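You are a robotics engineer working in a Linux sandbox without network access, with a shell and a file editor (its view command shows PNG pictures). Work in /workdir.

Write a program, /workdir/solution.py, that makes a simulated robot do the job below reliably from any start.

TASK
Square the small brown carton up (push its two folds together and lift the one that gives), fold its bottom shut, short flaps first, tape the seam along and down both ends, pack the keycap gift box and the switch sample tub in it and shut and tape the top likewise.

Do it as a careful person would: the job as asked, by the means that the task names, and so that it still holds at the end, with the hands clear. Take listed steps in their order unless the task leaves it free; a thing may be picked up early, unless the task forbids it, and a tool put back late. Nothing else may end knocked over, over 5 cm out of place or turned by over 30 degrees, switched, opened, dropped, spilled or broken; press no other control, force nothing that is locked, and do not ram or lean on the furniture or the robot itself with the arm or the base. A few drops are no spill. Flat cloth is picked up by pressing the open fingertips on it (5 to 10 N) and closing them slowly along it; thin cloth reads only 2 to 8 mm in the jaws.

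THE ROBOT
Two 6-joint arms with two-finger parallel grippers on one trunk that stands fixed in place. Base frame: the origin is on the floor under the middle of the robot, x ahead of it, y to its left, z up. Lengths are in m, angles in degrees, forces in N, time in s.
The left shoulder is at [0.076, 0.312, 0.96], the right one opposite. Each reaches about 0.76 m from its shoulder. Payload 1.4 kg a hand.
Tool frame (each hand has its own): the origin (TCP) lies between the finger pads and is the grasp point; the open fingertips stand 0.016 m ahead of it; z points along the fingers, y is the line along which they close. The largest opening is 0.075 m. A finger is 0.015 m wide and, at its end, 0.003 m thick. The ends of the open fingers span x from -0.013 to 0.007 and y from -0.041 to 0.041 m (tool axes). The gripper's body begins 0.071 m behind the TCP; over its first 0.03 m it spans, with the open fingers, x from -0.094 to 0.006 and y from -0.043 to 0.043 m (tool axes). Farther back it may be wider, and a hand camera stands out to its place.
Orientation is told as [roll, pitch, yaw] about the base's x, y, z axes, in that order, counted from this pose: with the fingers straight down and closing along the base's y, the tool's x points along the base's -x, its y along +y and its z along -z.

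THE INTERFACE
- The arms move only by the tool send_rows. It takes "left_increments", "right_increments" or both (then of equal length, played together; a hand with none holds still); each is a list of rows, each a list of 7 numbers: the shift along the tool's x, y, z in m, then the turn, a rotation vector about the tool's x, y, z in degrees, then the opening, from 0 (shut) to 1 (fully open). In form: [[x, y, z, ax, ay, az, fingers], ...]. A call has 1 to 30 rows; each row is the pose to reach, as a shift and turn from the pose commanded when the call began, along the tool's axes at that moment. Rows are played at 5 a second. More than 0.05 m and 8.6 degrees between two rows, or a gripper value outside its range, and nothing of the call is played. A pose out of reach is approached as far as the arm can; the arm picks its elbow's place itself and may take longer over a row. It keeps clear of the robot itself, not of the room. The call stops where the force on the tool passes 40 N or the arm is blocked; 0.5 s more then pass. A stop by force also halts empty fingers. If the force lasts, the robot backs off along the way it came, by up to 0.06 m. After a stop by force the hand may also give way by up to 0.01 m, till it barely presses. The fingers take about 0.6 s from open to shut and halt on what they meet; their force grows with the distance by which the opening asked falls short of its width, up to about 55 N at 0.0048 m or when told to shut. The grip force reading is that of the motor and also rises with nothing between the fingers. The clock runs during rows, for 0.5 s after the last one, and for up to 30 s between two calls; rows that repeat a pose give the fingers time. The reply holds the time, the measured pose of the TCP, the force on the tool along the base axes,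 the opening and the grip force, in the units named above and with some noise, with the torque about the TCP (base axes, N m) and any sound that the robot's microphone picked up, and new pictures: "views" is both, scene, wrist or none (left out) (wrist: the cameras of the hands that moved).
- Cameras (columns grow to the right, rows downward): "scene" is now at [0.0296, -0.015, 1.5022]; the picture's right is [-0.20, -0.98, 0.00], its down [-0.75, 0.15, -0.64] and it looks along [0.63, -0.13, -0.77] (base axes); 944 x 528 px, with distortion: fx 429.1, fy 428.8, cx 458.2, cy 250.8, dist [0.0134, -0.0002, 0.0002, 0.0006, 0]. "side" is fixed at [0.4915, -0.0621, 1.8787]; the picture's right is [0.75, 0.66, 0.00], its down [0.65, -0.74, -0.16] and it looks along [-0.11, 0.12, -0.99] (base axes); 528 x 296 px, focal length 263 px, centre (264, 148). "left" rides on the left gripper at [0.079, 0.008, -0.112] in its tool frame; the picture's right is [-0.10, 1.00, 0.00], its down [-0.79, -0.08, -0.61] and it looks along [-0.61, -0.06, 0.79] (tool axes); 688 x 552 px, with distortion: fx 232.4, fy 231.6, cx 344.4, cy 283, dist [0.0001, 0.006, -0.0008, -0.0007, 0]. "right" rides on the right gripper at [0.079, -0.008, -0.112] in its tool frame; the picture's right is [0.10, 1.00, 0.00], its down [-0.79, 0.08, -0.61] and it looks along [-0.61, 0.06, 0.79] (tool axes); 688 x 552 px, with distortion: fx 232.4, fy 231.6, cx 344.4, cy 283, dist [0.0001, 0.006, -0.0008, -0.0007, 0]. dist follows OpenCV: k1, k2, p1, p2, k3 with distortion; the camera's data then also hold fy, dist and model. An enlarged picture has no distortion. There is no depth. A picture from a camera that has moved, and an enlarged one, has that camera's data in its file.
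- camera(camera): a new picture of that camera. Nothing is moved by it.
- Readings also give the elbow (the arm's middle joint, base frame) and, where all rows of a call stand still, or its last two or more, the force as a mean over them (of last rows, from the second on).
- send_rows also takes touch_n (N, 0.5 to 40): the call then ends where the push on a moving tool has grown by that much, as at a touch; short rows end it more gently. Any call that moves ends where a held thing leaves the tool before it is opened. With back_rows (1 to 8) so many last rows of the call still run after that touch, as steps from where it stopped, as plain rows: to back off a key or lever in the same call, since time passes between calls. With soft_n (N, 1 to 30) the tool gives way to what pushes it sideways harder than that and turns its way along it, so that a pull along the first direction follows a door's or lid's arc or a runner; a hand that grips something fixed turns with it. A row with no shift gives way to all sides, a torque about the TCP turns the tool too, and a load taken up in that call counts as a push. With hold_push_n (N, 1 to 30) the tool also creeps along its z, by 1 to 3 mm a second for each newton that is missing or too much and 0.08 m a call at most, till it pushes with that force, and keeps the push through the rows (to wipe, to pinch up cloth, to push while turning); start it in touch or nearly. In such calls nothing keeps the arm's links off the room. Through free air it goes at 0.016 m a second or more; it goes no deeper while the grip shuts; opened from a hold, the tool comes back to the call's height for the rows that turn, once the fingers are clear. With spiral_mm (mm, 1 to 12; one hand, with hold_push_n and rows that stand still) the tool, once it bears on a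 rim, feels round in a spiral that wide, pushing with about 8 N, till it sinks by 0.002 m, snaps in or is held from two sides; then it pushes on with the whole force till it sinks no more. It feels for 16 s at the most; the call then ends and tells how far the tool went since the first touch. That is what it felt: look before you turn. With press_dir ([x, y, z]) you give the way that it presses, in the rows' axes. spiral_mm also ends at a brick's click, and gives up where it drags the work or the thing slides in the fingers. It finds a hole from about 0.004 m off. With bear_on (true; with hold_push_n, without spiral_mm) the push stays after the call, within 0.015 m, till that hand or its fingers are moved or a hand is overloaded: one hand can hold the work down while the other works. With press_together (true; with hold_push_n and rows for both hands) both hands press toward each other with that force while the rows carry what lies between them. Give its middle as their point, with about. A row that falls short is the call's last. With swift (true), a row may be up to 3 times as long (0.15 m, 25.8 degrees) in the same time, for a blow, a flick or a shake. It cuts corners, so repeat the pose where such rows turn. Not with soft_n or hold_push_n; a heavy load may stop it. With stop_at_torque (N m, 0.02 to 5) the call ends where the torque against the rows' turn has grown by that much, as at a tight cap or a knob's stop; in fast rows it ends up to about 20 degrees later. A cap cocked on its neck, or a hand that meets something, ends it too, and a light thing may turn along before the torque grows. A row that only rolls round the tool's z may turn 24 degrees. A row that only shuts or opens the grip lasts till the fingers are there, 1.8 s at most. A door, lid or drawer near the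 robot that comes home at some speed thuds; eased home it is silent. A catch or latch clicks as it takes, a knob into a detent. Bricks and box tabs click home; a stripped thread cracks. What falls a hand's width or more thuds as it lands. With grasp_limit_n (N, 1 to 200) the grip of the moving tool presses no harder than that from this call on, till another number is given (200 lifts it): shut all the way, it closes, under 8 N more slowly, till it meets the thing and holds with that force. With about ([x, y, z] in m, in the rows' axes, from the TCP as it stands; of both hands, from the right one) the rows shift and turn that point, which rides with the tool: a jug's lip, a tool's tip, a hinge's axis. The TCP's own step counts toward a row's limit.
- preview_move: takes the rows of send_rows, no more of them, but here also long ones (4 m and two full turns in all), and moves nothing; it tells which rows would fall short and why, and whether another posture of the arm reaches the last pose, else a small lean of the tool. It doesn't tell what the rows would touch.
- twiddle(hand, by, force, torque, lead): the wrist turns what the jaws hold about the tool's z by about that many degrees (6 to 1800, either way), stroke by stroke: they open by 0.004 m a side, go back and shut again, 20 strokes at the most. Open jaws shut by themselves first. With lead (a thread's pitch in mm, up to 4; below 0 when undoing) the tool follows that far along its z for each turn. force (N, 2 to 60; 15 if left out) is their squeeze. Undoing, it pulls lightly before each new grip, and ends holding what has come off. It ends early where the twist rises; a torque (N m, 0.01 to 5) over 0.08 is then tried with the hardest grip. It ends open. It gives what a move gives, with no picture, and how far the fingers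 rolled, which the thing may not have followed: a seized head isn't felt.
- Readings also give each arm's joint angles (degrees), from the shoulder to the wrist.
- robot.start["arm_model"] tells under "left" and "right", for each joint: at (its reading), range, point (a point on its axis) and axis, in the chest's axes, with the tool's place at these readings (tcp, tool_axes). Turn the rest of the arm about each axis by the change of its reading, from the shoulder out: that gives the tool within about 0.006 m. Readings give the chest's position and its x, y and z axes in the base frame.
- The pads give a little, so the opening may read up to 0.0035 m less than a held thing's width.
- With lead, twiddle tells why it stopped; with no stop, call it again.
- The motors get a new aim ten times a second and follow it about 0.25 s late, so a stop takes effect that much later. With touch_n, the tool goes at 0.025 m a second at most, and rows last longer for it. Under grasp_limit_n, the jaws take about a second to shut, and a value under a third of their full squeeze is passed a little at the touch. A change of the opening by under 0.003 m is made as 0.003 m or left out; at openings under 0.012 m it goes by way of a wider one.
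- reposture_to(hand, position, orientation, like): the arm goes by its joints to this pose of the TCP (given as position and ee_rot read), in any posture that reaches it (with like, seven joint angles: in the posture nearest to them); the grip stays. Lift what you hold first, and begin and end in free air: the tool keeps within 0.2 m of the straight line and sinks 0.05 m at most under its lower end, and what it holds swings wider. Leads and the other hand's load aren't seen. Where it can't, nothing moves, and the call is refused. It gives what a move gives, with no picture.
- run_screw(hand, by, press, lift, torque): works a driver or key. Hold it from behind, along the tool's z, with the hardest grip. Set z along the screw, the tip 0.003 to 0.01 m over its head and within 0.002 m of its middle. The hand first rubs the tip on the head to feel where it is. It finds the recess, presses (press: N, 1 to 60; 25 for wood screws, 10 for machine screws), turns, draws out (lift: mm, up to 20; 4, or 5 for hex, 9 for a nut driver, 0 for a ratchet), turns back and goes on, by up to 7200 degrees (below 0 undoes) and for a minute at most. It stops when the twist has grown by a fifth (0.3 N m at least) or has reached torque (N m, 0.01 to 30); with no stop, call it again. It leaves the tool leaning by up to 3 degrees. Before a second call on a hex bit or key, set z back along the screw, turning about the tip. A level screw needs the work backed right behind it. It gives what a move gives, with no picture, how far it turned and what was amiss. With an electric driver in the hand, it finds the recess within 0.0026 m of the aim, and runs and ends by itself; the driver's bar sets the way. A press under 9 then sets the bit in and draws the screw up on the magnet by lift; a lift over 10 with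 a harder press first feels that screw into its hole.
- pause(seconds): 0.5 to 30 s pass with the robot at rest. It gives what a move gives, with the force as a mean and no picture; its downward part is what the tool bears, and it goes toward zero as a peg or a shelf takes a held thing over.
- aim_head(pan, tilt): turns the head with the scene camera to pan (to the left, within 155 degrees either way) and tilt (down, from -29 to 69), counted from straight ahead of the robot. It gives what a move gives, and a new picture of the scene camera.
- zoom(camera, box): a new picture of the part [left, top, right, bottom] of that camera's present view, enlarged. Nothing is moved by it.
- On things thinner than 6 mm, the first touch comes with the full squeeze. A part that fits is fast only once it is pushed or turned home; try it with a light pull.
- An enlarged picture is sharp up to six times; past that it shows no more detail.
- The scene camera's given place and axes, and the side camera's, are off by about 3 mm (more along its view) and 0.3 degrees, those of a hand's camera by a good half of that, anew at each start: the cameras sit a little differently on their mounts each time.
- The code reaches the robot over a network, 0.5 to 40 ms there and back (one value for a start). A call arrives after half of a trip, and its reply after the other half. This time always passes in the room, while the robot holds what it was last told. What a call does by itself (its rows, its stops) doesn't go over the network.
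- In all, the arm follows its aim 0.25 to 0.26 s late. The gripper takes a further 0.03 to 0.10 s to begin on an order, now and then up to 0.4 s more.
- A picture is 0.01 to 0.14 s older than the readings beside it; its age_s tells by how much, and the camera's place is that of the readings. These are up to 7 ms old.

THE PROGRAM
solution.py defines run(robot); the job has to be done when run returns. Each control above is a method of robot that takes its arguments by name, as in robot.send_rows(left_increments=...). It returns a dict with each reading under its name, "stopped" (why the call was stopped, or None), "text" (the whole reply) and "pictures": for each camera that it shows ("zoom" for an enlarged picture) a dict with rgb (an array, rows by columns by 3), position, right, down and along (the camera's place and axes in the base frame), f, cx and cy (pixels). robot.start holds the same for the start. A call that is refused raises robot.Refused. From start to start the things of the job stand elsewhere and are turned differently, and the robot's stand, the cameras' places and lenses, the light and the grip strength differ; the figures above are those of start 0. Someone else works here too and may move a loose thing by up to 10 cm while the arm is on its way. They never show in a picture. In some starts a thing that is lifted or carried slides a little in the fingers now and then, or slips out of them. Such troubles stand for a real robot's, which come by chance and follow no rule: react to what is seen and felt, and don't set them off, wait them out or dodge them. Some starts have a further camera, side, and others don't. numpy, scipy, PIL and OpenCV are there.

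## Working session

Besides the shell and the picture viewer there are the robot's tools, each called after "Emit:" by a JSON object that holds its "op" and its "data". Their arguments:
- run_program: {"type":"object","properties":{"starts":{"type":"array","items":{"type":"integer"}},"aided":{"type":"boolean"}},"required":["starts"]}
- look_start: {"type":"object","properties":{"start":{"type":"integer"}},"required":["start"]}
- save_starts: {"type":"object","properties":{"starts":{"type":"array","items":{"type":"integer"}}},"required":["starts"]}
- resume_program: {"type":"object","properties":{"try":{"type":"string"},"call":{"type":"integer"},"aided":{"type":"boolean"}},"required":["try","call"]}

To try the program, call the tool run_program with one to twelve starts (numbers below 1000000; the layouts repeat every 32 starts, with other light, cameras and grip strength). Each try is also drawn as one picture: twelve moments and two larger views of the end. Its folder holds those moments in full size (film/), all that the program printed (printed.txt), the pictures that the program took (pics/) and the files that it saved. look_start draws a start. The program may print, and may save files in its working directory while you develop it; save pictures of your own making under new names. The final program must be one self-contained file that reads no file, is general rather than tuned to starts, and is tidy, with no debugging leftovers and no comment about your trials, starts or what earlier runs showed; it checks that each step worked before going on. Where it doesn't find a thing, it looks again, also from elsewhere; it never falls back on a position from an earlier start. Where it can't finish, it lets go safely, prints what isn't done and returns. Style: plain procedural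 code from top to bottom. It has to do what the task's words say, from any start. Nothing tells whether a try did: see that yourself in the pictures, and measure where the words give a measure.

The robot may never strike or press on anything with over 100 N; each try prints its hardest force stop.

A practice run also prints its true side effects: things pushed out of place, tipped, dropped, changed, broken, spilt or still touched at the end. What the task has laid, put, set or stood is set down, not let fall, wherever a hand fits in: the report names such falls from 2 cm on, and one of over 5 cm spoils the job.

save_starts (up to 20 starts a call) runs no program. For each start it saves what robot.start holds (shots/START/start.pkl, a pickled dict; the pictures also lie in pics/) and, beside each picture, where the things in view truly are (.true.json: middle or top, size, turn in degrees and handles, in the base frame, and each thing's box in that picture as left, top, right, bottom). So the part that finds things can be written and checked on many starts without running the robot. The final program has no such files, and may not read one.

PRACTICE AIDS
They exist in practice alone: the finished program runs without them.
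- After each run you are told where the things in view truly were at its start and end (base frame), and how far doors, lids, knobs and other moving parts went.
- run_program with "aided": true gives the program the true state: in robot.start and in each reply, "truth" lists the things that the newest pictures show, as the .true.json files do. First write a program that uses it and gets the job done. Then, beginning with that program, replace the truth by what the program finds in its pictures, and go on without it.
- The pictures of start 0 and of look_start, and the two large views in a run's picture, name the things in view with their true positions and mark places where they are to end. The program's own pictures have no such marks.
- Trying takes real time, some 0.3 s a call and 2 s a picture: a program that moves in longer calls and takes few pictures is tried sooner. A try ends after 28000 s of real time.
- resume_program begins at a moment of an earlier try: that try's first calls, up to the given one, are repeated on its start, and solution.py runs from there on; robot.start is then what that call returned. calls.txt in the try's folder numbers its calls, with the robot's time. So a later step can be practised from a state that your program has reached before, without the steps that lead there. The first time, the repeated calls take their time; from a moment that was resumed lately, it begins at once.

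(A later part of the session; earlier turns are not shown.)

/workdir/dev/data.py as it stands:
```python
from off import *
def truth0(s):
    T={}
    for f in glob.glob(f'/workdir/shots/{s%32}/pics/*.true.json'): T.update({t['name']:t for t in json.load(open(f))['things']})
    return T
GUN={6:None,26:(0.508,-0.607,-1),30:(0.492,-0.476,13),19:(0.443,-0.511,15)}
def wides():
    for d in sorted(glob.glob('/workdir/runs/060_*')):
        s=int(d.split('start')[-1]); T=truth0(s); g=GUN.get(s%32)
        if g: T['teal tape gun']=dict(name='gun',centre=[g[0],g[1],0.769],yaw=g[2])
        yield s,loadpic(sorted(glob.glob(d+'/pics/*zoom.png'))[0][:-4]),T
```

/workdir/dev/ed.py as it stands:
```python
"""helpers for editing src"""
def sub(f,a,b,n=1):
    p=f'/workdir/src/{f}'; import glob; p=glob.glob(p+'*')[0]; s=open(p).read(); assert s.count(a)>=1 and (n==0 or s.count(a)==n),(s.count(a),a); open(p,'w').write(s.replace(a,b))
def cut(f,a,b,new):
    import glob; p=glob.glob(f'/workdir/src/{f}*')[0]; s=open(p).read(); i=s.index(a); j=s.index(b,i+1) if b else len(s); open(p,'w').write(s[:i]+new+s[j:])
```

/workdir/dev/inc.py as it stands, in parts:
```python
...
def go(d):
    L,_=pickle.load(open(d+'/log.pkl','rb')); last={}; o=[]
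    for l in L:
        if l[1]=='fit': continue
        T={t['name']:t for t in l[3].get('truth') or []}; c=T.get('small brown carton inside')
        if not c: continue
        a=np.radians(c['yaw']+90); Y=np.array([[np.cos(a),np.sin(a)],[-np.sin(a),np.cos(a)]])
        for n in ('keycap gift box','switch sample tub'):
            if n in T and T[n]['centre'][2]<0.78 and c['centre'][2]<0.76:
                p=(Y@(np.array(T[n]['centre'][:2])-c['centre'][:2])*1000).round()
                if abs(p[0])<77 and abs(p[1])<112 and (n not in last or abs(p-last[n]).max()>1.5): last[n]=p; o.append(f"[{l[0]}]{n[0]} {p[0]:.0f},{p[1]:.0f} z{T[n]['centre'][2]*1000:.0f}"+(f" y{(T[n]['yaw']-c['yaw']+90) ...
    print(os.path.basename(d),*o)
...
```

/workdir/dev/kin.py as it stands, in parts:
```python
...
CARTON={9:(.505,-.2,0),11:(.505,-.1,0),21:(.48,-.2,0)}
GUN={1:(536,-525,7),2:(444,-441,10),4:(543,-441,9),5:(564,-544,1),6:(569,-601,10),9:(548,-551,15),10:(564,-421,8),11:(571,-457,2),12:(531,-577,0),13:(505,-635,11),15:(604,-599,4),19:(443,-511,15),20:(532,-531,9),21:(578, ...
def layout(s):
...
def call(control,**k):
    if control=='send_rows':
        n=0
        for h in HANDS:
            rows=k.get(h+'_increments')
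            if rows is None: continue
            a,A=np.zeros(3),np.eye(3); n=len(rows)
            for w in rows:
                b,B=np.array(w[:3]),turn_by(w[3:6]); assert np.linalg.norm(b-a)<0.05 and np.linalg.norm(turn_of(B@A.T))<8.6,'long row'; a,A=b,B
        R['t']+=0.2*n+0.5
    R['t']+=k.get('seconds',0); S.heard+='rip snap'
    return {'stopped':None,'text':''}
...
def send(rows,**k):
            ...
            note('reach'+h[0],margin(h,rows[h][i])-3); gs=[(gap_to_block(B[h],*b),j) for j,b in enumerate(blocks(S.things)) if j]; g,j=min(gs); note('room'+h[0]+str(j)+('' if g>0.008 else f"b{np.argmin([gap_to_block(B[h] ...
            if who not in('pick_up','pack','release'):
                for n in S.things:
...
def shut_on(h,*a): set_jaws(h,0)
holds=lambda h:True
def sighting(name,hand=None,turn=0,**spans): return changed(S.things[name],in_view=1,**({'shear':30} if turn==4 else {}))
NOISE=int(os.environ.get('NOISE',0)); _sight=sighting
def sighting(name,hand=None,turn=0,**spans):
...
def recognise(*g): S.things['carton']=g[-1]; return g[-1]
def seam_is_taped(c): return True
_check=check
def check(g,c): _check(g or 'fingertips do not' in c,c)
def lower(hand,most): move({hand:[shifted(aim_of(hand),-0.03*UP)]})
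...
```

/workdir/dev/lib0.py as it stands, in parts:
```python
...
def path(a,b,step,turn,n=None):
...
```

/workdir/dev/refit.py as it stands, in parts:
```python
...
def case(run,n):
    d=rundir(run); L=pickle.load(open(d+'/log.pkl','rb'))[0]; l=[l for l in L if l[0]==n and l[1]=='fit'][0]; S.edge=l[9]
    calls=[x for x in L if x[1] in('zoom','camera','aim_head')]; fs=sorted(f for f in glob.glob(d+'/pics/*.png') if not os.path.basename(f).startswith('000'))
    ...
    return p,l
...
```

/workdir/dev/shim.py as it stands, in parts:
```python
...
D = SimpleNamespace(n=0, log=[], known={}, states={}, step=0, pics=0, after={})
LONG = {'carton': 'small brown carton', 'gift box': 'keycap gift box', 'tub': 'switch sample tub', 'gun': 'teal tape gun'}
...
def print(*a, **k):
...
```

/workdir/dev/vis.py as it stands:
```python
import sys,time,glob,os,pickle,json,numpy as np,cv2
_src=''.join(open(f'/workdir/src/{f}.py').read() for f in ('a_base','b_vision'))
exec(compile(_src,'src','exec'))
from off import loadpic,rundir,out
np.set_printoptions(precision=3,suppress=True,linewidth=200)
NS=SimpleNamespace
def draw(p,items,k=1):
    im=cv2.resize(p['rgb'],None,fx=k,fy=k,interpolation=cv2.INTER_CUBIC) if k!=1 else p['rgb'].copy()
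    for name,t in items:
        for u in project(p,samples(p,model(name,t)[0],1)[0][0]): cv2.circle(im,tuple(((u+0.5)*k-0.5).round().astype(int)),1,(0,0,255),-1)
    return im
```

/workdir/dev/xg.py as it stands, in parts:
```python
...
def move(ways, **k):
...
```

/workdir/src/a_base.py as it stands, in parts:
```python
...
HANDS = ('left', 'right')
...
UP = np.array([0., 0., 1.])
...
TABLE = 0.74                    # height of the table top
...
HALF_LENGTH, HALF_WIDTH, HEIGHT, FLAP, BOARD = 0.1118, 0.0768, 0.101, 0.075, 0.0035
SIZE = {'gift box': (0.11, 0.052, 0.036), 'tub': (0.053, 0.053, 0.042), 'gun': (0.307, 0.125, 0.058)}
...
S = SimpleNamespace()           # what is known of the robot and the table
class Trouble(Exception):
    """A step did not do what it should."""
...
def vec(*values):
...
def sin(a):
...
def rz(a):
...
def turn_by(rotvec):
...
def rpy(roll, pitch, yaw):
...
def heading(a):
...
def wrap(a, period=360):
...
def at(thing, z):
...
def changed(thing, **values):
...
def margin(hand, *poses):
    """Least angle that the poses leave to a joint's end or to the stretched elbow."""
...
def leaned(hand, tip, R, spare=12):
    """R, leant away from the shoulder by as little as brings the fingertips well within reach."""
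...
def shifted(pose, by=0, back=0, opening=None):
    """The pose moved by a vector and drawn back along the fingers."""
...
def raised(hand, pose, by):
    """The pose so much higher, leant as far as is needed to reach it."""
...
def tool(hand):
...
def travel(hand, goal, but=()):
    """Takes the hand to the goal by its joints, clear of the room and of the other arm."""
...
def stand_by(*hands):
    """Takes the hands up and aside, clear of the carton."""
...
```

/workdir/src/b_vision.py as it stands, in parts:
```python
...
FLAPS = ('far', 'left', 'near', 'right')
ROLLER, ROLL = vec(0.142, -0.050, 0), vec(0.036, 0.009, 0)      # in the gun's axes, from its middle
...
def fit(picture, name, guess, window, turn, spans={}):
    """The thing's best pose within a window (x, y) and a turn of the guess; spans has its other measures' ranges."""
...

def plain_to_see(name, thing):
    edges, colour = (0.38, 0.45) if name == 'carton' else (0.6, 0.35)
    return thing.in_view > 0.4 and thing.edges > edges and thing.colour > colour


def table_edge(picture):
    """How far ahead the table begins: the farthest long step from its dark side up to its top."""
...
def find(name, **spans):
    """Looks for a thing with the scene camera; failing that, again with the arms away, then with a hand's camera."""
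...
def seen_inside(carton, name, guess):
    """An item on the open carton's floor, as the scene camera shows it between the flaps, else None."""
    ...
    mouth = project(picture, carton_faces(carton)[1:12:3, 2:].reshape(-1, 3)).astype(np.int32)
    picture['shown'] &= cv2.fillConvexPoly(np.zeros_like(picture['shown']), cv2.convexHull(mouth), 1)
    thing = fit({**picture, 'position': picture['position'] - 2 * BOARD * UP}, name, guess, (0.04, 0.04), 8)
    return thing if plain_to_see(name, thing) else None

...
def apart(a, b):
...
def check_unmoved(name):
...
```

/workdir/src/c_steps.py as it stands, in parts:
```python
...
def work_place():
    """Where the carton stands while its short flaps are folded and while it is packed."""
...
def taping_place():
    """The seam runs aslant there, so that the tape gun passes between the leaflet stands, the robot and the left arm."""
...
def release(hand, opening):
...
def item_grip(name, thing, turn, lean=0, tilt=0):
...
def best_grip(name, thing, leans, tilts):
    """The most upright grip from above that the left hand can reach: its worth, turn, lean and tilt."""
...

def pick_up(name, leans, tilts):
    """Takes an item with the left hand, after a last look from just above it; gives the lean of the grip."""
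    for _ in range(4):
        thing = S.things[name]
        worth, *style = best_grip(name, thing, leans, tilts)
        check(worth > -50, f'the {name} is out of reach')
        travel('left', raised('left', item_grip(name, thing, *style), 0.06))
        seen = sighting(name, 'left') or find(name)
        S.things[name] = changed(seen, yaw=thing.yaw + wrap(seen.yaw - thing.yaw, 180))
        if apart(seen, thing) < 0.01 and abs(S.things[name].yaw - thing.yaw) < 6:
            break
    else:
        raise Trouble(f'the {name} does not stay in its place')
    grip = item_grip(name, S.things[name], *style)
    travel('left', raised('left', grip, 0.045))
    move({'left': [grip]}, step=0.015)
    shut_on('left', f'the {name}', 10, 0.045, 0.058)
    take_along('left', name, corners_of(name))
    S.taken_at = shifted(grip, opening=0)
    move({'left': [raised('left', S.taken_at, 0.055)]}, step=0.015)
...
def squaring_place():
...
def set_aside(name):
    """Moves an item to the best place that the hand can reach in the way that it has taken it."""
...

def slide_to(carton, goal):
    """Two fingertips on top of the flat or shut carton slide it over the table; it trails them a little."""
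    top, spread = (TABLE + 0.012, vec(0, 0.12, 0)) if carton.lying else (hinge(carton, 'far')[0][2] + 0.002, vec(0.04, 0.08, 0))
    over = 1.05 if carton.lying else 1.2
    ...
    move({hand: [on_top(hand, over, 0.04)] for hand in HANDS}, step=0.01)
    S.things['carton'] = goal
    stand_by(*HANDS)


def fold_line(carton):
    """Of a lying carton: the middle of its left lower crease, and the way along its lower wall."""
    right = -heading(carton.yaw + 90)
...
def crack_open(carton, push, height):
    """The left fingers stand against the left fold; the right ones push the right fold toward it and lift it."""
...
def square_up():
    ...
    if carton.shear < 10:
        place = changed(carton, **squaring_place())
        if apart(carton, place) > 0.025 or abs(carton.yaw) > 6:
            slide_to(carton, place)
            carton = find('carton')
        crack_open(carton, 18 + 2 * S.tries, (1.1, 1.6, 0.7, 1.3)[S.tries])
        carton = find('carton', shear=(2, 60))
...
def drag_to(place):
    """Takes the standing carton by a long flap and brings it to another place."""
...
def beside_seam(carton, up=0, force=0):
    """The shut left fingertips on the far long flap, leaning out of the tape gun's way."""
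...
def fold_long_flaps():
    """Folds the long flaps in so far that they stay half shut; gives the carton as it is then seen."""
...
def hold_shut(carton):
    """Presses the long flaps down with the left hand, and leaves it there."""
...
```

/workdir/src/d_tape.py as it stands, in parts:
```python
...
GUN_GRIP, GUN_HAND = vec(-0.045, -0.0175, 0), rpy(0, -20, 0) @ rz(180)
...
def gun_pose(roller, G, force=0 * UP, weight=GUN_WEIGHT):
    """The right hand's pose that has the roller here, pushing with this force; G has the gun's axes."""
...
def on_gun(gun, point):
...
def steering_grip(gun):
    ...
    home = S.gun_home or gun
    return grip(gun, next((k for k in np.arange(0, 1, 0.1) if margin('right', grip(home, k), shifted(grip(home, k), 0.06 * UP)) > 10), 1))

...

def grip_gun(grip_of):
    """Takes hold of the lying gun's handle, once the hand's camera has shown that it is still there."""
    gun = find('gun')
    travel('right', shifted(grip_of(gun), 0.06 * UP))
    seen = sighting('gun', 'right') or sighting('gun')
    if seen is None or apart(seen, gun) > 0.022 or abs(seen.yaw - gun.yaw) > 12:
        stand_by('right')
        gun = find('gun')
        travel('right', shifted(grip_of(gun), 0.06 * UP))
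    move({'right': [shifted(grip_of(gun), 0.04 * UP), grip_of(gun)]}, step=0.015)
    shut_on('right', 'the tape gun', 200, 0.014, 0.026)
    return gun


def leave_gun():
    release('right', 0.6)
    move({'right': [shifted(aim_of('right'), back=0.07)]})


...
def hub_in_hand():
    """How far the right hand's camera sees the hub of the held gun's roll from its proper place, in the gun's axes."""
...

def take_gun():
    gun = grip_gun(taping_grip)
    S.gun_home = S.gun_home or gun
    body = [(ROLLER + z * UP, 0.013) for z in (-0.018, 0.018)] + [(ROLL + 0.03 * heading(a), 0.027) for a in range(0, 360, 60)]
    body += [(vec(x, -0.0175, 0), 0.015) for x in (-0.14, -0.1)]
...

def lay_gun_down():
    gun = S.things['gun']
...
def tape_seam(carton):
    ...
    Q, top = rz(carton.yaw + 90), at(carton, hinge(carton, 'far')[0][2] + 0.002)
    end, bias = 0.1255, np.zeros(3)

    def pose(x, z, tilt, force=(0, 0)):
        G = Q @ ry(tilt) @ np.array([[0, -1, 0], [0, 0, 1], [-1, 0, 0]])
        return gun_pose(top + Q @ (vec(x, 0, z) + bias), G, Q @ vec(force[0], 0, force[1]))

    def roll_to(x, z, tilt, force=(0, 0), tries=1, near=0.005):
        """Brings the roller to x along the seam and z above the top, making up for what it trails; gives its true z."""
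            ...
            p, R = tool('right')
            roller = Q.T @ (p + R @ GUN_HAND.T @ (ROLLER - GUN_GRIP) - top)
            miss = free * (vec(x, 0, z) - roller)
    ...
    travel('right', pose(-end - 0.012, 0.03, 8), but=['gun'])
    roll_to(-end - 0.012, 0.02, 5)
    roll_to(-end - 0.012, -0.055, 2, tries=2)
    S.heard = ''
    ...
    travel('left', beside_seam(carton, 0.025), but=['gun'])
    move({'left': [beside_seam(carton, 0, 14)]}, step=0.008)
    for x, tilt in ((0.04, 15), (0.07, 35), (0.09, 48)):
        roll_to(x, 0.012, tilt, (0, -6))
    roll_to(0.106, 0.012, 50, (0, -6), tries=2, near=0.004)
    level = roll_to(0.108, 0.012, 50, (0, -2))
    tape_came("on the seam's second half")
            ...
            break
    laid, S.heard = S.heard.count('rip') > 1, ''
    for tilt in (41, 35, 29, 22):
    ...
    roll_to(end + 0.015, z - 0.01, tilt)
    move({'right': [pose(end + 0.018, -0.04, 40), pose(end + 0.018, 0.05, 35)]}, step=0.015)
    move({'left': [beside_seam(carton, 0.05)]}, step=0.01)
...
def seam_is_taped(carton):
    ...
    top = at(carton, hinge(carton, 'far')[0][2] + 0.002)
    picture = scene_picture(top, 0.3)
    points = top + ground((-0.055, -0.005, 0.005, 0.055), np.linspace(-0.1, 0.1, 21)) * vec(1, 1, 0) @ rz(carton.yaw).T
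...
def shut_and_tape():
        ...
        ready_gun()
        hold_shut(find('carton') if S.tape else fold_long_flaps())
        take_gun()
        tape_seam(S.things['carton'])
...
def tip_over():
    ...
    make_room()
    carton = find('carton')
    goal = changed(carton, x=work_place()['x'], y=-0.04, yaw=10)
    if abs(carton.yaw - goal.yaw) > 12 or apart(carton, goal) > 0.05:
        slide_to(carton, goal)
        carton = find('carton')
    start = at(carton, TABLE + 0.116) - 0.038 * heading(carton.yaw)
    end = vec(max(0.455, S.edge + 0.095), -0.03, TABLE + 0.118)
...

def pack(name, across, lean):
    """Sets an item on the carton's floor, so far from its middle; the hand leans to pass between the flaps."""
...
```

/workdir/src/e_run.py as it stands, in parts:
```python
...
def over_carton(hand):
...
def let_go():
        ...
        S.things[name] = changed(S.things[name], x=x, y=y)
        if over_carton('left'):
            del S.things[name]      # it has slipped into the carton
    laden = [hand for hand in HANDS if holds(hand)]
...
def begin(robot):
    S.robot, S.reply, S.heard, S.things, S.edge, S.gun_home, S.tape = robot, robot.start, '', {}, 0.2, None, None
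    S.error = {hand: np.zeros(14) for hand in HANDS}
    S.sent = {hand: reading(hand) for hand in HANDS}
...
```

```bash
cd /workdir/dev; cat > e_.py <<'E'
from ed import *
# vision
cut('b_vision','def plain_to_see','def table_edge','''def plain_to_see(name, thing):
    edges, colour = (0.38, 0.45) if name == 'carton' else (0.6, max(0.05, 0.93 - thing.edges))
    return thing.in_view > 0.4 and thing.edges > edges and thing.colour > colour


''')
sub('b_vision',"    picture['shown'] &= cv2.fillConvexPoly(np.zeros_like(picture['shown']), cv2.convexHull(mouth), 1)\n",
"    picture['shown'] &= cv2.erode(cv2.fillConvexPoly(np.zeros_like(picture['shown']), cv2.convexHull(mouth), 1), np.ones((17, 17), np.uint8))\n")
# picking
cut('c_steps','def pick_up',"    shut_on('left', f'the {name}', 10",'''def pick_up(name, leans, tilts):
    """Takes an item with the left hand, which closes in on it by its own camera; gives the lean of the grip."""
    aimed = False
    for _ in range(6):
        thing = S.things[name]
        worth, *style = best_grip(name, thing, leans, tilts)
        check(worth > -50, f'the {name} is out of reach')
        travel('left', raised('left', item_grip(name, thing, *style), 0.06 if aimed else 0.08))
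        seen = sighting(name, 'left') or find(name)
        S.things[name] = changed(seen, yaw=thing.yaw + wrap(seen.yaw - thing.yaw, 180))
        there = apart(seen, thing) < 0.01 and abs(S.things[name].yaw - thing.yaw) < 6
        if there and aimed:
            break
        aimed = there
    else:
        raise Trouble(f'the {name} does not stay in its place')
    grip = item_grip(name, S.things[name], *style)
    move({'left': [raised('left', grip, 0.045), grip]}, step=0.015, touch_n=20)
''')
# the gun
cut('d_tape','def grip_gun','def leave_gun','''def grip_gun(grip_of):
    """Takes hold of the lying gun's handle, once the hand's camera has shown that it is still there."""
    def still_there(up):
        travel('right', shifted(grip_of(gun), up * UP))
        seen = sighting('gun', 'right') or sighting('gun')
        return seen is None or np.linalg.norm(on_gun(seen, ROLL) - on_gun(gun, ROLL)) < 0.025 and abs(seen.yaw - gun.yaw) < 18

    gun = find('gun')
    if not (still_there(0.07) and still_there(0.055)):
        stand_by('right')
        gun = find('gun')
        travel('right', shifted(grip_of(gun), 0.055 * UP))
    move({'right': [grip_of(gun)]}, step=0.015, touch_n=20)
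    shut_on('right', 'the tape gun', 200, 0.014, 0.026)
    return gun


''')
sub('d_tape',"shifted(grip(home, k), 0.06 * UP)) > 10), 1))","shifted(grip(home, k), 0.07 * UP)) > 8), 1))")
sub('d_tape','''def take_gun():
    gun = grip_gun(taping_grip)
    S.gun_home = S.gun_home or gun
''','''def take_gun():
    gun = grip_gun(taping_grip)
    S.gun_home, S.hub = S.gun_home or gun, hub_in_hand()
''')
sub('d_tape','''def lay_gun_down():''','''def roller_slip():
    """How far the roller is from its proper place in the hand, given that the gun sags by turning between the pads."""
    hub = hub_in_hand()
    sag = (hub - S.hub)[2] / (ROLL - GUN_GRIP)[0]
    check(abs(sag) < 0.2 and abs(hub[0]) < 0.02, 'the tape gun has slipped in the hand')
    return vec(hub[0] + 0.026 * sag, 0, S.hub[2] + sag * (ROLLER - GUN_GRIP)[0])


def lay_gun_down():''')
sub('d_tape',"    end, bias = 0.1255, np.zeros(3)\n","    end, bias, slip = 0.1255, np.zeros(3), np.zeros(3)\n")
sub('d_tape',"gun_pose(top + Q @ (vec(x, 0, z) + bias), G,","gun_pose(top + Q @ (vec(x, 0, z) + bias) - G @ slip, G,")
sub('d_tape',"(ROLLER - GUN_GRIP) - top)","(ROLLER + slip - GUN_GRIP) - top)")
sub('d_tape',"    roll_to(-end - 0.012, 0.02, 5)\n","    slip = roller_slip()\n    roll_to(-end - 0.012, 0.02, 5)\n")
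sub('d_tape',"    move({'left': [beside_seam(carton, 0, 14)]}, step=0.008)\n","""    move({'left': [beside_seam(carton, 0, 14)]}, step=0.008)
    seen, slip = sighting('carton', turn=4) or carton, roller_slip()
    if apart(seen, carton) < 0.012:
        top = at(seen, top[2])
""")
cut('d_tape',"    laid, S.heard = S.heard.count('rip') > 1, ''","    move({'right': [pose(end + 0.018","""    laid, S.heard, tilt = S.heard.count('rip') > 1, '', 47
    while laid and tilt > (35 if 'snap' in S.heard else 29):
        tilt -= 6
        roll_to(end, z - 0.01, tilt, (-5, 0))
    roll_to(end + 0.015, z - 0.01, tilt)
""")
sub('d_tape',"""        hold_shut(find('carton') if S.tape else fold_long_flaps())
""","""        hold_shut(slid_to(**taping_place()) if S.tape else fold_long_flaps())
""")
sub('d_tape','''    carton = find('carton')
    goal = changed(carton, x=work_place()['x'], y=-0.04, yaw=10)
    if abs(carton.yaw - goal.yaw) > 12 or apart(carton, goal) > 0.05:
        slide_to(carton, goal)
        carton = find('carton')
''','''    goal = changed(S.things['carton'], x=work_place()['x'], y=-0.04, yaw=10)
    carton = slid_to(goal, 0.05, 12)
''')
sub('d_tape',"slid_to(**taping_place())","slid_to(SimpleNamespace(**taping_place()), 0.025, 5)")
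sub('c_steps','''def slide_to(carton, goal):
    """Two fingertips on top of the flat or shut carton slide it over the table; it trails them a little."""
''','''def slid_to(place, near, turn):
    """The flat or shut carton once it is near enough to a place; two fingertips on its top slide it, and it trails them a little."""
    carton = find('carton')
    if apart(carton, place) < near and abs(carton.yaw - place.yaw) < turn:
        return carton
    goal = changed(carton, x=place.x, y=place.y, yaw=place.yaw)
''')
sub('c_steps',"""    S.things['carton'] = goal
    stand_by(*HANDS)


def fold_line""","""    S.things['carton'] = goal
    stand_by(*HANDS)
    return find('carton')


def fold_line""")
sub('c_steps','''        place = changed(carton, **squaring_place())
        if apart(carton, place) > 0.025 or abs(carton.yaw) > 6:
            slide_to(carton, place)
            carton = find('carton')
        crack_open(carton, 18''','''        crack_open(slid_to(SimpleNamespace(**squaring_place()), 0.025, 6), 18''')
# packing
cut('d_tape','def pack(name',None,'''def open_carton():
    return find('carton', **dict.fromkeys(FLAPS, (-20, 20)))


def leave_inside(way_in):
    release('left', 0.82)
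    move({'left': [shifted(pose, opening=0.82) for pose in way_in[-3::-1]]}, step=0.015)
    stand_by('left')


def pack(name, spot, lean, dodge=0):
    """Sets an item on this spot of the carton's floor; the hand leans to pass between the flaps, and dodges what is inside."""
    drag_to(work_place())
    carton = open_carton()
    upright = (0, -4, 4), (0,) if name == 'tub' else (0, -4, 4)
    if best_grip(name, find(name), *upright)[0] < -50:
        set_aside(name)
    pick_up(name, *upright)
    place = at(carton, TABLE + 2 * BOARD + SIZE[name][2] - 0.012 + 0.026 * abs(sin(lean))) + rz(carton.yaw) @ spot

    def plan(turn):
        R = turn_by(-lean * heading(carton.yaw + 90)) @ rpy(0, 0, carton.yaw + turn)
        points = {back: place - back * R[:, 2] + dodge * (back < 0.04) * heading(carton.yaw) for back in (0.19, 0.12, 0.05, 0.03, 0.01, 0)}
        return [(p, leaned('left', p + 0.016 * R[:, 2], R, 10 + 40 * back), 0) for back, p in points.items()]

    S.way_in = poses = max(plan(90), plan(-90), key=lambda poses: margin('left', *poses))
    travel('left', poses[0], but=[name])
    check_unmoved('carton')
    move({'left': poses[1:-1]}, step=0.012)
    move({'left': poses[-1:]}, step=0.004)
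    check(holds('left'), f'the {name} has slipped out')
    check(tool('left')[0][2] < place[2] + 0.01, f'the {name} does not go down')
    del S.things[name]
    leave_inside(poses)


def pack_gift_box():
    """The gift box has to lie midway between the end walls, or a short flap can't swing past it."""
    spot = vec(0.035, 0.0015, 0)
    if 'gift box' in S.things:
        pack('gift box', spot, 12)
    for shifts in range(3):
        carton = open_carton()
        x, y, _ = at(carton, 0) + rz(carton.yaw) @ spot
        box = seen_inside(carton, 'gift box', SimpleNamespace(x=x, y=y, yaw=carton.yaw + 90))
        check(box or S.tries > 1, 'the gift box is not to be seen in the carton')
        miss = vec(x - box.x, y - box.y, 0) @ heading(carton.yaw + 90) if box else 0
        if abs(miss) < 0.003 or shifts + S.tries > 1:
            return
        way_in = [shifted(pose, 0.003 * heading(carton.yaw), opening=0.88) for pose in S.way_in]
        travel('left', way_in[0])
        move({'left': way_in[1:]}, step=0.012, touch_n=20)
        shut_on('left', 'the gift box', 10, 0.045, 0.06)
        S.way_in = [shifted(pose, np.clip(miss, -0.012, 0.012) * heading(carton.yaw + 90)) for pose in S.way_in]
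        move({'left': [shifted(S.way_in[-1], 0.004 * UP), S.way_in[-1]]}, step=0.003)
        leave_inside(S.way_in)


def pack_tub():
    if 'tub' in S.things:
        pack('tub', vec(-0.028, 0.003, 0), -3, -0.006 - 0.003 * S.tries)
''')
E
cp -r ../src ../tmp/src_089; python3 e_.py; python3 - <<'E'
s=open('/workdir/dev/kin.py').read()
s=s.replace("def seam_is_taped","def hub_in_hand(): return vec(0,0,-0.006*(S.held['right']=='gun')*(NOISE%2))\ndef seen_inside(c,n,g): R['si']=R.get('si',0)+1; return changed(g,y=g.y+0.006*(R['si']%2))\ndef seam_is_taped")
s=s.replace("S.heard+='rip snap'","S.heard+='rip rip snap'").replace("'fingertips do not' in c","'fingertips do not' in c or 'roller does not' in c").replace("'pick_up','pack','release'","'pick_up','pack','release','put_down','leave_inside'").replace("31:(675,-635,15)","31:(660,-600,12)")
open('/workdir/dev/kin.py','w').write(s)
E
(timeout 500 python3 kin.py 24 19 > ../tmp/k1.txt &  NOISE=1 timeout 500 python3 kin.py 15 17 > ../tmp/k2.txt; wait); cat ../tmp/k1.txt ../tmp/k2.txt
```

```text
24 0.38 t771
19 0.23 t739
15 0.38 t769
17 0.28 t768
```

```bash
cd /workdir/dev; cat > e_.py <<'E'
from ed import *
cut('d_tape',"        miss = vec(x - box.x","        travel('left', way_in[0])","""        short, miss, _ = vec(x - box.x, y - box.y, 0) @ rz(carton.yaw) if box else 0 * UP
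        if short < 0.005 and abs(miss) < 0.003 or shifts + S.tries > 2:
            return
        way_in = [shifted(pose, min(0.004, 0.002 - short) * heading(carton.yaw), opening=0.88) for pose in S.way_in]
""")
sub('d_tape',"vec(-0.028, 0.003, 0)","vec(-0.028, 0, 0)")
sub('e_run',"        if over_carton('left'):\n            del","        if S.way_in and over_carton('left'):\n            del")
sub('e_run',"""    S.robot, S.reply, S.heard, S.things, S.edge, S.gun_home, S.tape = robot, robot.start, '', {}, 0.2, None, None
""","""    S.robot, S.reply, S.heard, S.things, S.edge = robot, robot.start, '', {}, 0.2
    S.gun_home = S.tape = S.way_in = None
""")
E
python3 e_.py; cat > t_.py <<'E'
from refit import *
import vis,re
for d in sorted(glob.glob('/workdir/runs/08[1279]*')):
    t=open(d+'/log.txt').read(); m=re.search(r'== 11 \[(\d+)\]',t)
    if not m: continue
    n=int(m[1])+2; run=os.path.basename(d).replace('start','')
    try: p,l=case(run,n)
    except Exception as e: continue
    L=pickle.load(open(d+'/log.pkl','rb'))[0]; T={t['name']:t for x in L if x[0]==n and x[1]!='fit' for t in x[3]['truth']}
    c=l[4]; S.things={'carton':c}; seen_inside.__globals__['scene_picture']=lambda *a:p; seen_inside.__globals__['plain_to_see']=lambda *a:True
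    x,y,_=at(c,0)+0.036*heading(c.yaw); g=seen_inside(c,'gift box',SimpleNamespace(x=x,y=y,yaw=c.yaw+90))
    rel=rz(c.yaw).T@(at(g,0)-at(c,0))*1000; ci=T.get('small brown carton inside'); b=T.get('keycap gift box'); tr=''
    if ci and b: tr=(rz(ci['yaw']+90).T@(np.array(b['centre'])-np.array(ci.get('top')))*1000).round()[:2]
    print(run,rel.round(1)[:2],f'y{g.yaw-c.yaw-90:.0f} v{g.in_view:.2f} e{g.edges:.2f} c{g.colour:.2f}',tr)
E
python3 t_.py
```

```text
081_12 [36.7 -0.3] y-1 v0.72 e0.93 c0.81 [36. -4.]
081_2 [37.4  1.3] y1 v0.71 e0.92 c0.79 [37. -4.]
081_29 [35.1 -3. ] y0 v0.70 e0.94 c0.73 [34. -6.]
081_9 [35.6  2.5] y-0 v0.71 e0.93 c0.77 [36. -2.]
082_3 [36.  -1.6] y-2 v0.71 e0.93 c0.75 [37. -5.]
082_5 [36.4  2.7] y-0 v0.71 e0.94 c0.78 [36. -0.]
082_6 [49.3  2.1] y0 v0.70 e0.61 c0.67 [36. -2.]
087_10 [36.7 -0.2] y0 v0.71 e0.92 c0.79 [36. -5.]
087_11 [37.   1.7] y0 v0.72 e0.92 c0.82 [36. -4.]
087_13 [36.5  1.9] y-2 v0.71 e0.92 c0.81 [36. -3.]
087_16 [37.8 -0. ] y-1 v0.73 e0.92 c0.76 [37. -4.]
087_8 [36.9  4. ] y2 v0.70 e0.91 c0.78 [36. -0.]
089_47 [45.  -5.8] y-1 v0.61 e0.62 c0.68 [34. -8.]
089_49 [36.6  2.2] y0 v0.72 e0.92 c0.73 [35. -3.]
089_51 [36.  2.] y-0 v0.71 e0.96 c0.79 [37. -4.]
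089_52 [36.1  1.6] y-1 v0.71 e0.95 c0.78 [36. -1.]
089_53 [35.5 -0.2] y-0 v0.73 e0.94 c0.68 [36. -1.]
089_54 [37.3 -0.5] y-0 v0.72 e0.95 c0.71 [38. -4.]
089_55 [36.2  0.7] y-0 v0.72 e0.92 c0.80 [36. -4.]
```

```bash
cd /workdir/dev; cat > e_.py <<'E'
from ed import *
sub('b_vision',"""    thing = fit({**picture, 'position': picture['position'] - 2 * BOARD * UP}, name, guess, (0.04, 0.04), 8)
""","""    picture['position'] = picture['position'] - 2 * BOARD * UP
    thing = max((fit(picture, name, guess, window, 8) for window in ((0, 0), (0.04, 0.04))), key=lambda thing: thing.edges)
""")
E
python3 e_.py; python3 t_.py | egrep "082_6|089_47|081_29|087_8"; cat > x_.py <<'E'
_rs = roller_slip
def roller_slip():
    s = _rs(); print('! slip', (s * 1000).round(), (S.hub * 1000).round()); return s
_si = seen_inside
def seen_inside(c, n, g):
    t = _si(c, n, g); k = D.known; ci, b = k['small brown carton inside'], k[LONG[n]]
    print('! inside', t and (1000 * rz(c.yaw).T @ (at(t, 0) - at(c, 0))).round(1)[:2], 'T', (rz(ci['yaw'] + 90).T @ (np.array(b['centre']) - np.array(ci['top'])) * 1000).round()[:2]); return t
E
cp x_.py xlog.py; python3 b.py QUIET=1 LAST=12 from 89_47 432 xlog.py
```

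```text
081_29 [35.1 -3. ] y0 v0.70 e0.94 c0.73 [34. -6.]
082_6 [36.8  2.6] y-0 v0.41 e0.92 c0.79 [36. -2.]
087_8 [36.7  3.4] y1 v0.70 e0.93 c0.78 [36. -0.]
089_47 [35.5 -4.7] y-0 v0.42 e0.94 c0.76 [34. -8.]
```

Emit:
{"op": "resume_program", "data": {"try": "089_start47", "call": 432, "aided": true}}

```text
start 47: the program ran to its end; ended at 940 s after 37 calls; force stops 0; side effects: none; picture: runs/092_start47/film.png
truly, at the start (base frame, m): small brown carton middle [0.528, -0.202, 0.742], turned -98.0 degrees; keycap gift box middle [0.555, 0.028, 0.758], turned 103.0 degrees; small brown carton inside top [0.484, -0.196, 0.818], turned -98.0 degrees; switch sample tub middle [0.497, 0.143, 0.761], turned -79.0 degrees; small brown carton back bottom flap middle [0.42, -0.338, 0.751], turned to 0.0 degrees (shut 90.0, open 0.0); small brown carton front bottom flap middle [0.44, -0.19, 0.742], turned to 0.0 degrees (shut 90.0, open 0.0); small brown carton left bottom flap middle [0.449, -0.156, 0.748], turned to 0.0 degrees (shut 90.0, open 0.0); small brown carton back wall middle [0.508, -0.35, 0.751], turned to 178.0 degrees (shut 90.0, open 0.0); folded green t-shirt middle [0.536, 0.414, 0.77], turned -89.0 degrees; folded green t-shirt middle [0.533, 0.405, 0.75], turned -91.0 degrees; small brown carton left wall middle [0.533, -0.167, 0.748], turned to 2.0 degrees (shut 90.0, open 0.0); small brown carton back top flap middle [0.596, -0.363, 0.751], turned to 0.0 degrees (shut 90.0, open 0.0); small brown carton front top flap middle [0.616, -0.214, 0.742], turned to 0.0 degrees (shut 90.0, open 0.0); small brown carton left top flap middle [0.617, -0.179, 0.748], turned to 0.0 degrees (shut 90.0, open 0.0)
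truly, at the end (base frame, m): small brown carton middle [0.589, -0.092, 0.866], turned -83.0 degrees; keycap gift box middle [0.439, 0.268, 0.758], turned -180.0 degrees; small brown carton inside top [0.666, -0.083, 0.911], turned -83.0 degrees; switch sample tub middle [0.564, 0.267, 0.761], turned -32.0 degrees; folded green t-shirt middle [0.536, 0.414, 0.77], turned -89.0 degrees; folded green t-shirt middle [0.533, 0.405, 0.75], turned -91.0 degrees; teal tape gun middle [0.489, -0.537, 0.769], turned 30.0 degrees
truly, parts that move: small brown carton back bottom flap turns from 90 (shut) to 0 (open) degrees: 0 at the start, 0 to 90.5 on the way, 46.9 at the end; small brown carton front bottom flap turns from 90 (shut) to 0 (open) degrees: 0 at the start, 0 to 90.5 on the way, 53.4 at the end; small brown carton left bottom flap turns from 90 (shut) to 0 (open) degrees: 0 at the start, 0 to 93.2 on the way, 93 at the end; small brown carton back wall turns from 90 (shut) to 0 (open) degrees: 178 at the start, 87.6 to 178 on the way, 88.9 at the end; small brown carton left wall turns from 90 (shut) to 0 (open) degrees: 2 at the start, 2 to 92.4 on the way, 91.1 at the end; small brown carton back top flap turns from 90 (shut) to 0 (open) degrees: 0 at the start, -3.1 to 16.2 on the way, 4.1 at the end; small brown carton front top flap turns from 90 (shut) to 0 (open) degrees: 0 at the start, -2.7 to 4.6 on the way, 4.6 at the end; small brown carton left top flap turns from 90 (shut) to 0 (open) degrees: 0 at the start, 0 to 0 on the way, 0 at the end
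(10:438) While packing the gift box: the carton is not to be seen.
(10:447) While packing the gift box: the carton is not to be seen.
(10:456) While packing the gift box: the carton is not to be seen.
(10:465) While packing the gift box: the carton is not to be seen.
(10:469) GAVE UP
```

```bash
cd /workdir; ls; wc src/*; ls runs | tail -20
```

```text
__pycache__
dev
pics
runs
shots
solution.py
src
start0
tmp
  397  2206 15351 src/a_base.py
  397  3041 22378 src/b_vision.py
  537  3512 26876 src/c_steps.py
  336  2114 15633 src/d_tape.py
   94   449  3881 src/e_run.py
 1761 11322 84119 total
087_start10
087_start11
087_start13
087_start15
087_start16
087_start17
087_start4
087_start8
088_start16
089_start47
089_start49
089_start51
089_start52
089_start53
089_start54
089_start55
089_start56
090_start47
091_start47
092_start47
```

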